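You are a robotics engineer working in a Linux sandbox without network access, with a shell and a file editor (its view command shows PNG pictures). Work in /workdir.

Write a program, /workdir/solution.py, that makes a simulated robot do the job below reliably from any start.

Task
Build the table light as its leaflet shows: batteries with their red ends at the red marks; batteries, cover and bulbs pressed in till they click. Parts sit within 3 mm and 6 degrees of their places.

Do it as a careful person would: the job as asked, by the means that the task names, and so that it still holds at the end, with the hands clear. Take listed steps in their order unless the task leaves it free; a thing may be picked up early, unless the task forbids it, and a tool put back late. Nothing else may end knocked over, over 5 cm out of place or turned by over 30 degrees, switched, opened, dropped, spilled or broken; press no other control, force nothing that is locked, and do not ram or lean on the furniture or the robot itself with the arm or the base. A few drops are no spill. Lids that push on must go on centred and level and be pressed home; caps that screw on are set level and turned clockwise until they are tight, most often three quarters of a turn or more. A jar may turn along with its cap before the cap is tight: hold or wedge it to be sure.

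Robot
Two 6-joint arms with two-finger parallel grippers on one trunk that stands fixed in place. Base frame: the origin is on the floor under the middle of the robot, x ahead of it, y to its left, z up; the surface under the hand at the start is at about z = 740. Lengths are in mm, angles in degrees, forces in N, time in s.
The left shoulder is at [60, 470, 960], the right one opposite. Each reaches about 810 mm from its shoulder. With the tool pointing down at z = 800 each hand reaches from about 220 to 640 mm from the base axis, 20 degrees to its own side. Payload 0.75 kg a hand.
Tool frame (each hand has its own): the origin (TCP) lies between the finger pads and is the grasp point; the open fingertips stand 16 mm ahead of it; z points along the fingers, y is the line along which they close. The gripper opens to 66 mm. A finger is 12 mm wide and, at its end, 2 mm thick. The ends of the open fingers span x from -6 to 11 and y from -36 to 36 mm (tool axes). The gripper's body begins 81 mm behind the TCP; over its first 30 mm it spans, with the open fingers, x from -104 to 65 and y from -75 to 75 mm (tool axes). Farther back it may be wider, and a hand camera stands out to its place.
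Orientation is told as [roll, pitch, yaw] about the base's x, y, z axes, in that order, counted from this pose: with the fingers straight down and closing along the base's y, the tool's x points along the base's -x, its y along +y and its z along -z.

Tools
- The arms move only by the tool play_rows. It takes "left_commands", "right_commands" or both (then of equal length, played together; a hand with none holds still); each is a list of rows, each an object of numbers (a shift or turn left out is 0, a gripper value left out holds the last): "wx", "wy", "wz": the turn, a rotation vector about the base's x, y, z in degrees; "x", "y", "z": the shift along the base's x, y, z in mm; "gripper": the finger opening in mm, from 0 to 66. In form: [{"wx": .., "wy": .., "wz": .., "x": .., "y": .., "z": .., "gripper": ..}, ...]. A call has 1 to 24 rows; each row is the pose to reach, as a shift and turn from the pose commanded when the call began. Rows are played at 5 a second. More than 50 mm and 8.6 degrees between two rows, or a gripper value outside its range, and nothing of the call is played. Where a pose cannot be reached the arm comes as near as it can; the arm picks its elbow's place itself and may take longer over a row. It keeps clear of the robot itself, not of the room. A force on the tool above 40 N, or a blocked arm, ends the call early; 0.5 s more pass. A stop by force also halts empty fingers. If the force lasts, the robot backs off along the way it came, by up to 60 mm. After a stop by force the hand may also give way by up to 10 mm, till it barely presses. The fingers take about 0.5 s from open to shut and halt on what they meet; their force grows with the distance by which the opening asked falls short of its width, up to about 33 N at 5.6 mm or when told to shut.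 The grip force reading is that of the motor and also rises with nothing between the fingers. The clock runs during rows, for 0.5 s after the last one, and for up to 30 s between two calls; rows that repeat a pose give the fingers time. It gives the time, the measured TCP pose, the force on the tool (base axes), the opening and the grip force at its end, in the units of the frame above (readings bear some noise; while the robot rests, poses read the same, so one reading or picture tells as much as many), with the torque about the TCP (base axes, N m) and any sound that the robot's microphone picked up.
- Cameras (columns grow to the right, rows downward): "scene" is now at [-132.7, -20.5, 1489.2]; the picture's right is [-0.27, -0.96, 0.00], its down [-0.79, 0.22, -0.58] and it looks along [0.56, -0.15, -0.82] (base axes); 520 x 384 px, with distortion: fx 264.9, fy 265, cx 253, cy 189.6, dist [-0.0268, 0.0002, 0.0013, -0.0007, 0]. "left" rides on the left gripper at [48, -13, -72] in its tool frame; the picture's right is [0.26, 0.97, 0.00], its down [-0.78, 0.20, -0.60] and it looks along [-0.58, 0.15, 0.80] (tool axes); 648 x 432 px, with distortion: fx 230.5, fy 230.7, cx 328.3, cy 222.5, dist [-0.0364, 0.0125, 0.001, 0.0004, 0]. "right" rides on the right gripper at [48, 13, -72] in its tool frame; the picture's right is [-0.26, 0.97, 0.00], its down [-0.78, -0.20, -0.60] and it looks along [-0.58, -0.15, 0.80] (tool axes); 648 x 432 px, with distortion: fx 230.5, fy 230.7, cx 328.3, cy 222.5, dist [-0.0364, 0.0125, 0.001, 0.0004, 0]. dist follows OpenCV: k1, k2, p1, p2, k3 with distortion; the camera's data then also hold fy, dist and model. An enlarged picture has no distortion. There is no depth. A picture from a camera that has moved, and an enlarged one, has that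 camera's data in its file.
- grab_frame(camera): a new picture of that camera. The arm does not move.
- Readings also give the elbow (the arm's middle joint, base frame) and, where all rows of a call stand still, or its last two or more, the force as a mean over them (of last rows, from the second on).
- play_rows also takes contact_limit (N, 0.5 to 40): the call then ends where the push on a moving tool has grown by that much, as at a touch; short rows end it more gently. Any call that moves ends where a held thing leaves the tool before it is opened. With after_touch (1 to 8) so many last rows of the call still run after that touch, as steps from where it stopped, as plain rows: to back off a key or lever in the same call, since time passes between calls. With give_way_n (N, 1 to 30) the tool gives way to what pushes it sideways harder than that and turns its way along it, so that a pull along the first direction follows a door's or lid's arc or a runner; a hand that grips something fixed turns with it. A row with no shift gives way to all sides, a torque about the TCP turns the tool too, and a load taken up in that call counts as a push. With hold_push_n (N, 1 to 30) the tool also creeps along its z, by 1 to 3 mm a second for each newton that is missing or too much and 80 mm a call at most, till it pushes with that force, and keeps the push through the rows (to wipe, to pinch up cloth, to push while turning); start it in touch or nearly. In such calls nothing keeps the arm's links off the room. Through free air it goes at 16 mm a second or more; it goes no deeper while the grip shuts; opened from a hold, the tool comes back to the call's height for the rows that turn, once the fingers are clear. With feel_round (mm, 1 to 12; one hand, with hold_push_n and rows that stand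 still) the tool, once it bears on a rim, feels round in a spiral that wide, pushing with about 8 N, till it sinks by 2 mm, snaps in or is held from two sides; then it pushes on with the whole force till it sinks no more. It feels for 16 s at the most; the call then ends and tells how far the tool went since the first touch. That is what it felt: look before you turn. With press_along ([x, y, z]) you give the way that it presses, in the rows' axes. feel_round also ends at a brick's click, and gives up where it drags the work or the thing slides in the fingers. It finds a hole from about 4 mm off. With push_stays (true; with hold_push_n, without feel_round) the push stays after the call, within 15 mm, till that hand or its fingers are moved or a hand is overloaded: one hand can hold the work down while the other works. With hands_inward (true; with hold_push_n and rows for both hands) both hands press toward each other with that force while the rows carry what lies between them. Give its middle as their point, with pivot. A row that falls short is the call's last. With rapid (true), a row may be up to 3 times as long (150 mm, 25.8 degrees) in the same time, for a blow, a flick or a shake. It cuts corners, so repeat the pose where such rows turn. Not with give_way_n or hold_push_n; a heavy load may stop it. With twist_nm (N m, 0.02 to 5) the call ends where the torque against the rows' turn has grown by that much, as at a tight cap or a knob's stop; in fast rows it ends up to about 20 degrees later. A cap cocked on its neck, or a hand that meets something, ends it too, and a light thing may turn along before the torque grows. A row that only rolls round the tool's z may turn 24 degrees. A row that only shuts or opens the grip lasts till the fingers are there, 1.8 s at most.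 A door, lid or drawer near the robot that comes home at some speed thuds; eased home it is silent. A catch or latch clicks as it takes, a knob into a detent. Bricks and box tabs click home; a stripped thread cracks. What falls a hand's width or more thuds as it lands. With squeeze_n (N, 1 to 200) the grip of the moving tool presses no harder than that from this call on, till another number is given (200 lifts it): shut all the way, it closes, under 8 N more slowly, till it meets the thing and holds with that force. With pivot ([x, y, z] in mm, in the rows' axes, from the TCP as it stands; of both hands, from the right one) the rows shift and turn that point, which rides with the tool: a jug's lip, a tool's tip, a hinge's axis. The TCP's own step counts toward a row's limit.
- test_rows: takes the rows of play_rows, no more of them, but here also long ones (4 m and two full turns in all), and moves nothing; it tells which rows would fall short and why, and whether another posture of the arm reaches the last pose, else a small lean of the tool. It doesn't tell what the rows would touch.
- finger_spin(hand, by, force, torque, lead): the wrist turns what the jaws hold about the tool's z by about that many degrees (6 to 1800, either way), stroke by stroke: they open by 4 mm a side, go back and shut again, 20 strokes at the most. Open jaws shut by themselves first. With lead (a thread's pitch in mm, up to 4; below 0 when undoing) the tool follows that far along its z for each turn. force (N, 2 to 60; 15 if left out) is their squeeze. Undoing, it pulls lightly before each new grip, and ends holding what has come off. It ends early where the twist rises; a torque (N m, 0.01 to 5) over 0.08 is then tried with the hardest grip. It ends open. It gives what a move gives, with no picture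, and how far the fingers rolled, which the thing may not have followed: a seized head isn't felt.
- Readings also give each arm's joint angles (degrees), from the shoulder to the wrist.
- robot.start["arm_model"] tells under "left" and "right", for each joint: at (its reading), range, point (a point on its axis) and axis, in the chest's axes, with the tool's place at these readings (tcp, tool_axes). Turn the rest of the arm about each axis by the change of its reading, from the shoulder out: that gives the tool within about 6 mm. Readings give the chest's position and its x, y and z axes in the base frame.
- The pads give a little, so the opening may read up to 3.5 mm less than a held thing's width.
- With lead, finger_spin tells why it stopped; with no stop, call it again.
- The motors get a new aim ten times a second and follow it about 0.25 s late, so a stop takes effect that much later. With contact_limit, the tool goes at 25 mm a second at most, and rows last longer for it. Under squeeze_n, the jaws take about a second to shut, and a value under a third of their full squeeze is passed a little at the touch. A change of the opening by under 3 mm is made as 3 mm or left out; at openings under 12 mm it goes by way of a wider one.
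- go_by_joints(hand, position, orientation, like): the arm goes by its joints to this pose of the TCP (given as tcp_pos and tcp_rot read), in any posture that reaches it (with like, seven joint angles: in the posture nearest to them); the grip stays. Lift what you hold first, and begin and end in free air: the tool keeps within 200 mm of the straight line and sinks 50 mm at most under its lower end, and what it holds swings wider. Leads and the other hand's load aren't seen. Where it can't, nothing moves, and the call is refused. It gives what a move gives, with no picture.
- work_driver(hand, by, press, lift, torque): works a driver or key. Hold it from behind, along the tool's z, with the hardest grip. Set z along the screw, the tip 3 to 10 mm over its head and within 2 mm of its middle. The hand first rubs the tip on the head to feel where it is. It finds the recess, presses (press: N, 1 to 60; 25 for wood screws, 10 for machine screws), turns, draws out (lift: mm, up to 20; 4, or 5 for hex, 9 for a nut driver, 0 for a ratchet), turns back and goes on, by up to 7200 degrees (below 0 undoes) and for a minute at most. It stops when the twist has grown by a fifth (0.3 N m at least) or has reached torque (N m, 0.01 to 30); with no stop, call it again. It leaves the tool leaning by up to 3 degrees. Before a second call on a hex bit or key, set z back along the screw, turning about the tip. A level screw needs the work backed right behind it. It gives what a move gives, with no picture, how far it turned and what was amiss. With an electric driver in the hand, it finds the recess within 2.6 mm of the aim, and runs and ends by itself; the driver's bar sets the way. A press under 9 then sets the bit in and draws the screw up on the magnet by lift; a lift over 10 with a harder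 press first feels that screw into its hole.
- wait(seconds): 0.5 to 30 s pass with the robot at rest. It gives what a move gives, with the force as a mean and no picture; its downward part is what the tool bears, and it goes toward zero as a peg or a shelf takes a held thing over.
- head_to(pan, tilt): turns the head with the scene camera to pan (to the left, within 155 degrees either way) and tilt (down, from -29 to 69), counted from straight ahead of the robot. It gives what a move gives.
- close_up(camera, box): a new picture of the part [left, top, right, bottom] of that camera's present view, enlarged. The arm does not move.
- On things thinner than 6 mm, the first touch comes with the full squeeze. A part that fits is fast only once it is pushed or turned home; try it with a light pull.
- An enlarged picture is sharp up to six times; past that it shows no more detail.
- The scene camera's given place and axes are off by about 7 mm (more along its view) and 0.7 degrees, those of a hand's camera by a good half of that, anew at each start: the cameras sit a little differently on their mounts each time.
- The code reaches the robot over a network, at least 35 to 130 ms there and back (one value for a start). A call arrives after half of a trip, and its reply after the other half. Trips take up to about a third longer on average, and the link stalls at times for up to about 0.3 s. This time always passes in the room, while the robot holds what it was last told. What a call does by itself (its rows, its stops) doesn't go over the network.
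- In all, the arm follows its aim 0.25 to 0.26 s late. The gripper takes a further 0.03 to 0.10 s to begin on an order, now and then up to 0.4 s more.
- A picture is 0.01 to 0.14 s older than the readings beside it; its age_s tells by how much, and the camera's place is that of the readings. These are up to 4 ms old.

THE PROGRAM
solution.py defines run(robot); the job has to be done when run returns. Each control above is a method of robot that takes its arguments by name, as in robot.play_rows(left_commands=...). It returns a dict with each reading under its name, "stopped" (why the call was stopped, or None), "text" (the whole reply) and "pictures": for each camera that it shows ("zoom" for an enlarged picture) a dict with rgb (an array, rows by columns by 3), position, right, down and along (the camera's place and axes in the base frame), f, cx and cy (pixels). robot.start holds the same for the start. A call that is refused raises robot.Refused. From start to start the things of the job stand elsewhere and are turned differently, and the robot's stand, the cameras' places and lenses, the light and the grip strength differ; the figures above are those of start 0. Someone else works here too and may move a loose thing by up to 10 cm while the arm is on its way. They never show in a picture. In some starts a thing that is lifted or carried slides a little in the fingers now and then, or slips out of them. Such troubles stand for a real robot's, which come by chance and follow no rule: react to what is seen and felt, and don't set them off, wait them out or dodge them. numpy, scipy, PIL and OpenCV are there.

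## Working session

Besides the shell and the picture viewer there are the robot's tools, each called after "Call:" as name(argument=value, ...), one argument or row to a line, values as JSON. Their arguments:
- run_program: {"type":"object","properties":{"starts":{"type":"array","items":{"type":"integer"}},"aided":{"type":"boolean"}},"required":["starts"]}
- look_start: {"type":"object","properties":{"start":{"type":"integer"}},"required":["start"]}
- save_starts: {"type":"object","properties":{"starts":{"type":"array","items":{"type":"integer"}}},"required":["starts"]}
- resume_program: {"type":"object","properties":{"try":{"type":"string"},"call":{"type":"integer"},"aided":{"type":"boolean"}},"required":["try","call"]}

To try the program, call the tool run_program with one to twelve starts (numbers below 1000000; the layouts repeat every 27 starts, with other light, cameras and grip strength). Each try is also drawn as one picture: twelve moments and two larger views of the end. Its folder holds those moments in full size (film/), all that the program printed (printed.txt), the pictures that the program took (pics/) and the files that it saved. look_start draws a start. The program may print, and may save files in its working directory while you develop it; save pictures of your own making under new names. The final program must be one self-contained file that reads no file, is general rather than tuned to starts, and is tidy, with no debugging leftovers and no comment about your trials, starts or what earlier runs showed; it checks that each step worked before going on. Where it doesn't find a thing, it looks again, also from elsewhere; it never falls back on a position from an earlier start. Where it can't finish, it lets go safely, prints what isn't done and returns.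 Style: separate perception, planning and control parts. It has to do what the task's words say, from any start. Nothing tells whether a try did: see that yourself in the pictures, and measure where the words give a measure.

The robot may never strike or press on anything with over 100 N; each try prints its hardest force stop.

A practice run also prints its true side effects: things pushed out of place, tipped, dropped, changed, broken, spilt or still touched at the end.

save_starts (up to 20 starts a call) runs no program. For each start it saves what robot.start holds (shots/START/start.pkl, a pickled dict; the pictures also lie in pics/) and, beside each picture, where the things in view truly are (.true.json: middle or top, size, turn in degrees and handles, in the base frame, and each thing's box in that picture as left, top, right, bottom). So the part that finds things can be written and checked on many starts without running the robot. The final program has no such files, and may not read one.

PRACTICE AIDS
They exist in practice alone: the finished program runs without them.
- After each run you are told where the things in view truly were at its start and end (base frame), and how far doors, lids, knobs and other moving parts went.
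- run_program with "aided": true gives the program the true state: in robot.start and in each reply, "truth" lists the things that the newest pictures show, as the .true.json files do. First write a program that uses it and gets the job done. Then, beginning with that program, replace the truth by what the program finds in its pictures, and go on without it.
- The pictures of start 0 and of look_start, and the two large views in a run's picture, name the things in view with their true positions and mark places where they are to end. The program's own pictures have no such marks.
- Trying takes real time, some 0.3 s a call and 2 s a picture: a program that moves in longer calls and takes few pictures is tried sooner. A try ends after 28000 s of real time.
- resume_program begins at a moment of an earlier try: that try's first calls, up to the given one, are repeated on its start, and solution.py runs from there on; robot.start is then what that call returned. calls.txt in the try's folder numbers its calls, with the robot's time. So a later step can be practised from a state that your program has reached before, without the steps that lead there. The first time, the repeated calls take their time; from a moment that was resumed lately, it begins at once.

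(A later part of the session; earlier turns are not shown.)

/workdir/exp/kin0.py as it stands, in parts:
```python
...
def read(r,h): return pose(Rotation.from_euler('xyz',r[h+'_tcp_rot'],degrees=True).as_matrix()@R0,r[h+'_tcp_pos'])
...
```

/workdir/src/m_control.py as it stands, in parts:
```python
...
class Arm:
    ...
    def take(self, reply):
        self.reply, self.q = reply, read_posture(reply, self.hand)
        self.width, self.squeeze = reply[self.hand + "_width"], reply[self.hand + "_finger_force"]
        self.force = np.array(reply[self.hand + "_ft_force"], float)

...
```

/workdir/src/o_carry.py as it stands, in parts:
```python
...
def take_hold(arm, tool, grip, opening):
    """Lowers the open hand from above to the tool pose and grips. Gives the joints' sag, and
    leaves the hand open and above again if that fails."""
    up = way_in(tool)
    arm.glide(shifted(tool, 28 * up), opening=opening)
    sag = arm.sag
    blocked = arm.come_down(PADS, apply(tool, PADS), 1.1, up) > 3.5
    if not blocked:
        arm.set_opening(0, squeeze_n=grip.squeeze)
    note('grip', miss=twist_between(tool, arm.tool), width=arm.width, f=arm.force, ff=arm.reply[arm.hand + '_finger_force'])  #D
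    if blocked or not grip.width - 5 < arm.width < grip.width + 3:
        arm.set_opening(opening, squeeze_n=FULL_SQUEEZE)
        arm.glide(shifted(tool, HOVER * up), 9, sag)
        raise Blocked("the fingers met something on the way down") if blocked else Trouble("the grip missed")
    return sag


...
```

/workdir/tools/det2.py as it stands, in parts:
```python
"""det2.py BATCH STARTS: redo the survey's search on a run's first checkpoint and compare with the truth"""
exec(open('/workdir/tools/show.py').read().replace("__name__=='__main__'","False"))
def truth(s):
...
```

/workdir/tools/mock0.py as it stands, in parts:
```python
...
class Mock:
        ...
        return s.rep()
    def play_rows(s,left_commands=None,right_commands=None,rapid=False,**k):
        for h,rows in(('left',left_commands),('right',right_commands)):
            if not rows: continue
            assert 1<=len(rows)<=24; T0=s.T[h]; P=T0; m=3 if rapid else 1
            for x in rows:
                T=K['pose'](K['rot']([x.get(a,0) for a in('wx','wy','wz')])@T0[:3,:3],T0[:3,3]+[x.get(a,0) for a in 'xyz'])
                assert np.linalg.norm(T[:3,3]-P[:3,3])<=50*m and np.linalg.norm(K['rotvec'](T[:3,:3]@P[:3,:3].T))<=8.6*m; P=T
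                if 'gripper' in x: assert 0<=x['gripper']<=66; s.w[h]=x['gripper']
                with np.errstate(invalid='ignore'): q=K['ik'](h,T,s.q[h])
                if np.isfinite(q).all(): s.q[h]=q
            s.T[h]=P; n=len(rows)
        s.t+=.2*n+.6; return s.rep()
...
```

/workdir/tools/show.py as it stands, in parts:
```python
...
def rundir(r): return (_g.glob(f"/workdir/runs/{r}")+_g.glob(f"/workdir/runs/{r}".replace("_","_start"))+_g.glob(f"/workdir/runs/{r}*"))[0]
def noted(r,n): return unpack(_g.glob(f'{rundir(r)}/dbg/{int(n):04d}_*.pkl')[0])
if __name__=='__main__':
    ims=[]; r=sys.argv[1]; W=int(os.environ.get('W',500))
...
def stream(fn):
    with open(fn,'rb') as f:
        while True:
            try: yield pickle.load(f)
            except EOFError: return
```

```bash
cd /workdir; for s in 58 50 28 32 34 35; do echo == $s; grep -B7 -A1 " STOP " runs/032_start$s/log.txt | grep -vE " (held|guide|loose) " | sed -E 's/ q=\[.*//; s/ click=0//; s/text=.*//' | cut -c1-140; done 2>&1 | grep -v "^time\|^left_\|^right_\|^chest\|^head" | head -150
```

```text
== 58
99 c99 137s press N=12.06 miss=[-0.3 0.7 -0.9 -0.5 -0.7 -0.1] f=[0.5 -3.8 10.0] click=1 w=13.00
100 c102 141s MOVE part=battery at=[588 379 752] arm=left cost=0.93 to=[368 -89 779] seat=True
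104 c104 146s inspect d=[-0.2 1.7 -0.8 1.9 -0.9 0.8] over=-0.64 grip=[0.0 80 0.0] w=14.00 open=26.00 cost=1.12
110 c110 154s close k=4 off=[-0.0 -0.8 -0.0]
111 c111 155s grip miss=[0.2 -0.6 -0.2 -0.4 0.2 0.6] width=12.80 f=[-1.9 0.5 3.7] ff=26.20
--
460 c423 542s topfrom d=[-1.2 2.1 -0.2] point=[10.6 0.0 10.0] turn=[-9.5 -12.9 -0.1] z=[0.7 -0.5 -0.4]
463 c426 546s close k=2 off=[-0.2 -0.5 1.1]
464 c427 548s top N=8.00 off=[-0.2 0.0 -2.8] f=[0.7 0.1 6.5] w=5.90
465 c428 549s top N=20.00 off=[-0.4 -0.3 -4.3] f=[-0.1 3.0 22.8] w=7.00
466 c429 550s heard what=snap
467 c429 550s top N=29.00 off=[0.1 -0.1 -5.6] f=[0.3 3.8 30.6] click=1 w=7.50
--
595 c547 691s seated off=[0.7 1.0 -0.3 -0.2 0.2 -0.0] home=True f=[2.8 -2.8 -1.1] slid=0.00 lowest=0.13
598 c550 694s topfrom d=[0.6 0.5 0.0] point=[10.6 0.0 10.0] turn=[7.2 -9.6 -0.0] z=[-0.7 -0.6 -0.4]
602 c554 699s close k=3 off=[-0.7 0.8 0.8]
603 c555 700s top N=8.00 off=[-0.6 1.0 -1.5] f=[-0.9 2.5 8.4] w=5.40
604 c556 702s top N=20.00 off=[-2.9 0.2 -4.7] f=[-3.0 1.1 21.1] w=7.00
605 c557 703s top N=29.00 off=[-2.9 -0.5 -5.6] f=[-5.2 4.2 32.5] w=7.70
--
1095 c1030 1331s close k=1 off=[8.7 -1.0 17.0]
1096 c1030 1331s lined miss=[8.7 -1.0 27 1.5 -1.2 -0.5] f=[2.4 -6.6 17.8]
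1098 c1032 1334s STOP why=stopped in row 4 (right hand): the force on the tool passed its limit at 42 N (the readings are from after the sto
== 50
836 c782 1043s seated off=[-1.6 0.1 4.8 1.3 4.0 0.0] home=False f=[0.2 -1.1 -0.5] slid=0.00 lowest=5.66
839 c785 1047s topfrom d=[0.8 -0.9 -3.1] point=[10.6 0.0 10.0] turn=[2.9 -15.7 -0.4] z=[0.9 0.2 -0.3]
843 c789 1052s close k=3 off=[0.5 -0.3 0.1]
844 c790 1053s top N=8.00 off=[0.5 0.7 -2.8] f=[-0.1 -0.4 7.8] w=5.80
845 c791 1055s heard what=snap
846 c791 1055s top N=20.00 off=[0.4 1.7 -4.9] f=[1.3 -0.1 20.7] click=1 w=6.60
== 28
462 c395 552s seated off=[1.6 5.3 1.4 4.6 -1.0 -0.1] home=True f=[-5.5 5.2 0.7] slid=0.00 lowest=1.16
465 c398 555s topfrom d=[-1.7 1.2 -1.0] point=[10.6 0.0 10.0] turn=[-15.2 5.0 0.4] z=[-0.3 -0.9 -0.4]
469 c402 560s close k=3 off=[-0.4 -0.1 -1.9]
470 c403 562s top N=8.00 off=[-0.8 -0.1 -3.2] f=[2.3 -0.7 9.9] w=5.80
471 c404 563s top N=20.00 off=[-0.3 -0.3 -4.1] f=[-2.8 0.9 24.1] w=6.60
472 c405 564s top N=29.00 off=[-0.8 -0.3 -4.8] f=[-7.1 5.2 34] w=7.10
--
517 c450 618s seated off=[2.1 2.6 3.1 7.5 -2.2 0.1] home=False f=[-4.5 4.5 0.8] slid=0.00 lowest=3.27
520 c453 622s topfrom d=[-0.2 0.3 0.2] point=[-3.6 0.0 10.0] turn=[0.0 0.0 0.0] z=[-0.3 -0.9 -0.3]
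526 c459 628s close k=5 off=[0.0 0.0 -0.2]
527 c460 630s top N=8.00 off=[-0.3 -0.1 -3.1] f=[-1.3 0.4 7.8] w=5.80
528 c461 631s top N=20.00 off=[-0.2 -0.8 -3.3] f=[-2.0 2.8 22.6] w=6.00
529 c462 632s top N=29.00 off=[-0.6 -0.7 -4.3] f=[-1.3 1.0 31.1] w=6.50
--
641 c559 743s seated off=[-1.0 1.0 1.5 0.6 2.2 0.0] home=True f=[-1.1 -0.3 1.3] slid=0.00 lowest=1.31
644 c562 746s topfrom d=[-0.6 -0.6 -0.2] point=[3.5 0.0 16.0] turn=[2.3 11.8 -0.1] z=[-0.0 -0.0 -1.0]
648 c566 751s close k=3 off=[-0.9 0.4 0.5]
649 c567 753s top N=8.00 off=[-1.2 -1.0 -2.8] f=[-3.5 -5.1 3.6] w=6.50
650 c568 754s top N=20.00 off=[0.4 0.7 -5.1] f=[-3.5 -4.1 19.3] w=7.80
651 c569 756s top N=29.00 off=[0.8 1.5 -5.7] f=[-2.4 -1.4 29.4] w=8.20
--
857 c758 1014s seated off=[-6.6 0.6 2.0 1.6 7.2 0.2] home=True f=[-0.1 -0.6 0.9] slid=0.00 lowest=1.09
860 c761 1017s topfrom d=[1.4 2.5 -0.9] point=[10.6 0.0 10.0] turn=[-2.6 -15.8 -0.5] z=[0.9 -0.1 -0.4]
867 c768 1025s close k=6 off=[0.1 -0.1 0.2]
868 c769 1027s top N=8.00 off=[0.3 1.1 -4.3] f=[0.2 2.3 6.0] w=6.80
869 c770 1028s top N=20.00 off=[0.4 0.4 -4.6] f=[-0.1 -0.4 19.9] w=6.60
870 c771 1030s top N=29.00 off=[0.2 -0.1 -5.3] f=[-0.4 2.6 29.9] w=7.10
--
912 c812 1082s seated off=[-1.1 0.4 1.1 1.1 1.1 0.0] home=True f=[-0.3 -0.7 0.8] slid=0.00 lowest=0.82
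915 c815 1085s topfrom d=[-0.1 1.7 0.5] point=[3.5 0.0 16.0] turn=[1.0 7.9 0.3] z=[0.0 0.0 -1.0]
918 c818 1088s close k=2 off=[0.2 -0.2 0.8]
919 c819 1090s top N=8.00 off=[1.4 0.9 -2.5] f=[0.3 -0.1 7.7] w=5.40
920 c820 1091s top N=20.00 off=[1.4 0.6 -4.8] f=[1.1 -0.5 21.6] w=7.10
921 c821 1092s top N=29.00 off=[1.6 0.8 -5.6] f=[0.7 0.0 30.4] w=8.20
--
959 c859 1136s seated off=[0.6 -0.5 1.5 -1.0 0.6 -0.0] home=True f=[-0.2 0.9 2.2] slid=0.00 lowest=0.48
962 c862 1139s topfrom d=[-0.1 -0.7 0.1] point=[3.5 0.0 16.0] turn=[-2.9 -11.6 0.9] z=[0.0 -0.1 -1.0]
965 c865 1143s close k=2 off=[0.1 0.6 0.8]
966 c866 1144s top N=8.00 off=[-0.5 -0.7 -2.1] f=[0.6 -1.1 7.3] w=7.00
967 c867 1146s top N=20.00 off=[-0.1 -0.2 -4.9] f=[1.8 3.6 20.7] w=7.30
968 c868 1147s top N=29.00 off=[-0.2 -0.5 -5.1] f=[-1.7 -2.5 29.8] w=7.10
== 32
412 c360 477s seated off=[-0.1 3.1 0.5 2.6 -0.4 -0.0] home=True f=[4.5 -2.7 -0.2] slid=2.66 lowest=0.69
415 c363 480s topfrom d=[-0.5 0.3 -0.5] point=[10.6 0.0 10.0] turn=[-15.8 2.7 -0.1] z=[-0.2 -0.9 -0.3]
418 c366 484s close k=2 off=[-0.5 -0.2 1.3]
419 c367 486s top N=8.00 off=[-0.5 -0.9 -1.2] f=[-3.6 1.5 8.5] w=5.20
420 c368 487s top N=20.00 off=[0.9 -1.6 -1.9] f=[-3.3 2.7 22.6] w=5.20
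421 c369 489s top N=29.00 off=[-0.1 -1.4 -4.7] f=[-0.4 -0.6 30.9] w=7.70
--
511 c452 581s seated off=[-3.5 1.0 1.0 3.2 7.1 -0.0] home=True f=[-3.9 3.6 0.9] slid=0.00 lowest=1.47
514 c455 585s topfrom d=[0.1 -0.2 -0.3] point=[10.6 0.0 10.0] turn=[-6.6 -14.6 -0.7] z=[0.6 -0.3 -0.7]
522 c463 594s close k=7 off=[0.3 0.3 0.3]
523 c464 595s top N=8.00 off=[-2.7 3.9 -7.3] f=[-0.6 0.3 4.2] w=5.40
524 c465 597s top N=20.00 off=[-0.3 2.3 -9.7] f=[2.6 -3.0 19.5] w=6.70
== 34
236 c213 291s stayed off=[0.1 -0.7 -1.0 -0.3 0.6 -0.0]
237 c213 291s MOVE part=stem at=[218 143 780] arm=left cost=0.11 to=[400 39 752] seat=True
241 c215 299s inspect d=[-0.0 -0.4 -0.0 -0.0 0.3 -0.0] over=-0.73 grip=[0.0 -25 0.0] w=39.00 open=51.00 cost=0.23
247 c221 307s close k=4 off=[-0.2 0.0 -1.1]
248 c222 308s grip miss=[-0.2 0.4 -1.4 -0.2 0.6 -0.6] width=37.40 f=[0.1 -0.8 3.5] ff=30.60
== 35
492 c419 575s seated off=[1.3 0.2 1.2 -0.7 -3.9 0.0] home=True f=[-0.6 3.7 0.0] slid=0.00 lowest=0.85
495 c422 579s topfrom d=[-1.8 -1.4 -0.4] point=[10.6 0.0 10.0] turn=[0.2 -16.0 1.2] z=[0.9 -0.0 -0.4]
499 c426 585s close k=3 off=[-0.2 -0.6 -0.5]
500 c427 586s top N=8.00 off=[-0.3 0.4 -3.4] f=[0.6 3.2 10.0] w=5.90
501 c428 588s top N=20.00 off=[-0.3 0.1 -4.6] f=[1.6 1.8 22.9] w=6.60
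502 c429 589s top N=29.00 off=[0.1 -0.1 -5.1] f=[2.0 3.6 29.5] w=7.30
```

```bash
cd /workdir && cat > /tmp/t.py <<'EOF'
exec(open('/workdir/tools/show.py').read().replace("__name__=='__main__'","False"))
for s in (58,28,32,35):
    C=list(stream(rundir(f'032_{s}')+'/dbg/calls.pkl'))
    for i,(n,k,a,r) in enumerate(C):
        if r.get('stopped') and 'held' in r['stopped']:
            rows=a.get('left_commands') or a.get('right_commands'); h='left' if 'left_commands' in a else 'right'
            print(s,n,len(rows),[round(x['z'],1) for x in rows],r['stopped'][:18],C[i-1][3].get(h+'_width'),C[i-1][3].get(h+'_finger_force'),r[h+'_width'],r[h+'_ft_force'])
EOF
python3 /tmp/t.py; sed -i 's/awk -v a=$2 -v b=$3 .$1>=a && $1<=b./awk -v a=$2 -v b=$3 '"'"'$2~\/^c[0-9]\/ \&\& $1>=a \&\& $1<=b'"'"'/' tools/lg.sh; cat tools/lg.sh; grep -E "MOVE|TROUBLE|heard what=(pop|thud)|search|check| mat " runs/032_start58/log.txt | cut -c1-150
```

```text
58 114 15 [-10.4, -13.9, -15.4, -13.8, -12.0, -9.9, -7.6, -5.0, -2.2, 0.7, 3.9, 7.3, 7.3, 7.3, 7.3] stopped in row 8 ( None None 0.0 [-6.6, 4.3, -1.0]
58 431 3 [9.7, 13.4, 13.4] stopped in row 2 ( 7.0 4.1 5.4 [-0.2, 0.1, -0.8]
58 559 3 [12.9, 18.2, 18.2] stopped in row 1 ( 6.2 2.0 5.4 [-1.5, 1.7, 0.6]
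28 407 2 [12.3, 12.3] stopped in row 2 ( 6.6 4.2 5.4 [-1.4, 1.9, 0.3]
28 464 3 [9.6, 13.0, 13.0] stopped in row 3 ( 6.5 3.9 6.0 [-0.7, -0.3, -2.8]
28 571 3 [13.5, 17.5, 17.5] stopped in row 3 ( 7.8 9.2 5.3 [-1.7, -2.6, -0.3]
28 773 3 [11.4, 16.5, 16.5] stopped in row 1 ( 6.5 3.9 6.0 [0.3, -0.3, 0.9]
28 823 3 [13.7, 17.7, 17.7] stopped in row 3 ( 8.2 9.7 5.3 [1.1, 1.8, -2.7]
28 869 3 [13.0, 26.2, 39.7] stopped in row 3 ( 7.1 24.4 5.8 [-0.3, -0.1, 1.7]
32 371 3 [10.6, 15.1, 15.1] stopped in row 3 ( 7.0 5.2 5.2 [-1.7, 1.7, 0.4]
32 467 2 [18.7, 18.7] stopped in row 2 ( 6.8 4.7 5.4 [-1.6, 3.0, -0.6]
35 430 3 [20.5, 41.5, 62.8] stopped in row 3 ( 7.3 7.0 5.2 [0.3, 1.7, 0.6]
#!/bin/bash
# lg.sh RUN_START from to [extra excluded tags]
grep -vE " (${4:-held|guide|close|tour|fingers|loose}) " /workdir/runs/${1/_/_start}/log.txt | awk -v a=$2 -v b=$3 '$2~/^c[0-9]/ && $1>=a && $1<=b' | sed -E 's/ q=\[.*//; s/ click=0//' | cut -c1-${C:-150}
51 c47 59s search missing={}
68 c76 106s MOVE part=battery at=[581 269 755] arm=left cost=0.70 to=[378 -32 779] seat=True
100 c102 141s MOVE part=battery at=[588 379 752] arm=left cost=0.93 to=[368 -89 779] seat=True
115 c114 160s TROUBLE why=the left arm stopped: stopped in row 8 (left hand): the held thing left the tool; the commanded pose is now the measured one
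120 c129 170s search missing={}
121 c129 170s MOVE part=battery at=[652 121 749] arm=left cost=4.75 to=[369 -88 779] seat=True
154 c166 208s MOVE part=cover at=[347 -216 759] arm=right cost=0.39 to=[377 -35 770] seat=True
196 c215 257s MOVE part=stem at=[311 256 779] arm=left cost=0.12 to=[338 72 752] seat=True
238 c247 307s MOVE part=stem at=[230 137 770] arm=right cost=1.38 to=[306 -127 752] seat=True
281 c279 355s MOVE part=stem at=[257 195 788] arm=left cost=0.10 to=[316 -75 752] seat=True
321 c309 400s MOVE part=stem at=[230 309 780] arm=left cost=0.16 to=[330 23 752] seat=True
358 c335 434s MOVE part=stem at=[428 160 798] arm=left cost=0.08 to=[322 -27 752] seat=True
397 c373 473s MOVE part=bulb at=[493 247 755] arm=left cost=1.15 to=[322 -26 844] seat=True
434 c403 516s TROUBLE why=bulb: no click here, so it is tried elsewhere
469 c431 553s TROUBLE why=the left arm stopped: stopped in row 2 (left hand): the held thing left the tool; the commanded pose is now the measured one
471 c444 559s checkfree name=bulb share=0.80 n=110
472 c444 559s MOVE part=bulb at=[433 336 756] arm=left cost=1.42 to=[322 -26 844] seat=True
524 c487 618s TROUBLE why=bulb: no click here, so it is tried elsewhere
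555 c511 649s TROUBLE why=stem: not found where it was
569 c530 668s TROUBLE why=bulb: it does not come down here, so it is tried elsewhere
607 c559 705s TROUBLE why=the left arm stopped: stopped in row 1 (left hand): the held thing left the tool; the commanded pose is now the measured one
609 c572 711s checkfree name=bulb share=0.77 n=108
610 c572 711s MOVE part=bulb at=[303 -75 846] arm=right cost=0.79 to=[314 -26 844] seat=True
628 c584 736s TROUBLE why=stem: not found where it was
630 c595 740s check name=stem share=0.17 n=155
631 c595 740s check name=stem share=0.64 n=182
730 c676 838s TROUBLE why=the grip missed
735 c689 846s search missing={} doubtful=stem[343. -11.]0.42
739 c691 848s search missing={} doubtful=stem[344. -11.]0.46
741 c702 853s check name=stem share=0.64 n=182
766 c719 878s search missing={'bulb': 1} doubtful=stem[352.  -9.]0.51 bulb[236.   7.]0.45
776 c726 898s search missing={'bulb': 1} doubtful=stem[352.  -9.]0.51
783 c730 907s search missing={'bulb': 1} doubtful=stem[352.  -9.]0.51
790 c734 914s search missing={'bulb': 1} doubtful=stem[352.  -9.]0.51
816 c762 946s search missing={'bulb': 1} doubtful=stem[342.   4.]0.42 bulb[236.   7.]0.50
826 c769 966s search missing={'bulb': 1} doubtful=bulb[236.   7.]0.50 stem[348.  -0.]0.37
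833 c773 978s search missing={'bulb': 1} doubtful=bulb[236.   7.]0.50 stem[348. -10.]0.44
840 c777 991s search missing={'bulb': 1} doubtful=bulb[236.   7.]0.50 stem[347. -10.]0.42
841 c777 991s MOVE part=stem at=[347 -10.0 801] arm=right cost=1.37 to=[302 -74 752] seat=True
892 c825 1053s checkfree name=bulb share=0.75 n=108
893 c825 1053s MOVE part=bulb at=[302 -74 846] arm=right cost=0.47 to=[313 -26 844] seat=True
911 c838 1079s TROUBLE why=stem: not found where it was
913 c849 1084s check name=stem share=0.24 n=164
918 c851 1089s TROUBLE why=stem: not found where it was
956 c896 1138s TROUBLE why=the grip missed
961 c909 1145s search missing={} doubtful=bulb[236.   7.]0.50 stem[331. -74.]0.45 bulb[284. -63.]0.52
965 c911 1148s search missing={} doubtful=bulb[236.   7.]0.50 bulb[284. -63.]0.52 stem[332. -75.]0.38
991 c939 1178s search missing={} doubtful=stem[332. -75.]0.39 bulb[237.   7.]0.47 bulb[283. -62.]0.33
998 c943 1190s search missing={'bulb': 1} doubtful=bulb[237.   7.]0.47
1005 c948 1208s search missing={'bulb': 1} doubtful=bulb[237.   7.]0.47
1012 c952 1216s search missing={'bulb': 1} doubtful=bulb[237.   7.]0.47
1013 c952 1216s MOVE part=stem at=[331 -74 796] arm=right cost=6.30 to=[319 -271 753] seat=False
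1033 c974 1259s MOVE part=stem at=[347 -299 762] arm=right cost=0.66 to=[302 -74 752] seat=True
1072 c1013 1301s checkfree name=bulb share=0.75 n=108
1073 c1013 1301s MOVE part=bulb at=[302 -74 846] arm=right cost=0.50 to=[313 -26 844] seat=True
1099 c1032 1334s TROUBLE why=the right arm stopped: stopped in row 4 (right hand): the force on the tool passed its limit at 42 N (the readings are fr
1105 c1042 1349s MOVE part=bulb at=[302 -69 860] arm=left cost=0.42 to=[312 -17.0 844] seat=True
1112 c1047 1363s TROUBLE why=bulb: not found where it was
1114 c1058 1366s check name=stem share=0.24 n=164
1118 c1060 1371s search missing={} doubtful=bulb[237.   7.]0.47 bulb[332. -20.]0.53
1119 c1060 1371s MOVE part=stem at=[296 -64 784] arm=right cost=4.17 to=[302 -74 752] seat=True
1160 c1100 1415s check name=stem share=0.61 n=160
1161 c1100 1415s check name=stem share=0.14 n=188
1163 c1110 1418s check name=stem share=0.64 n=162
1164 c1110 1418s checkfree name=bulb share=0.79 n=108
1189 c1127 1442s search missing={}
1190 c1127 1442s MOVE part=stem at=[272 -12.0 772] arm=right cost=6.17 to=[311 -234 753] seat=False
1212 c1150 1487s MOVE part=stem at=[344 -270 762] arm=right cost=0.85 to=[313 -25 752] seat=True
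1251 c1189 1531s MOVE part=bulb at=[302 -74 846] arm=left cost=0.53 to=[313 -25 844] seat=True
```

```bash
cd /workdir; wc -l src/*.py; ls runs | tail -30
```

```text
    70 src/a_geom.py
   226 src/b_shapes.py
    84 src/c_things.py
   143 src/d_arm.py
   242 src/e_track.py
   125 src/f_calib.py
    99 src/g_eyes.py
   141 src/h_paint.py
   326 src/i_find.py
    84 src/i_gauge.py
   143 src/i_world.py
   138 src/j_room.py
   448 src/k_plan.py
   211 src/m_control.py
   309 src/n_scout.py
   377 src/o_carry.py
   185 src/p_build.py
  3351 total
028_start19
028_start2
028_start21
028_start4
029_start14
030_start22
030_start23
030_start24
030_start26
030_start27
030_start29
030_start31
030_start40
030_start41
030_start43
030_start44
030_start45
031_start22
032_start28
032_start30
032_start32
032_start34
032_start35
032_start36
032_start42
032_start47
032_start50
032_start58
032_start67
032_start71
```

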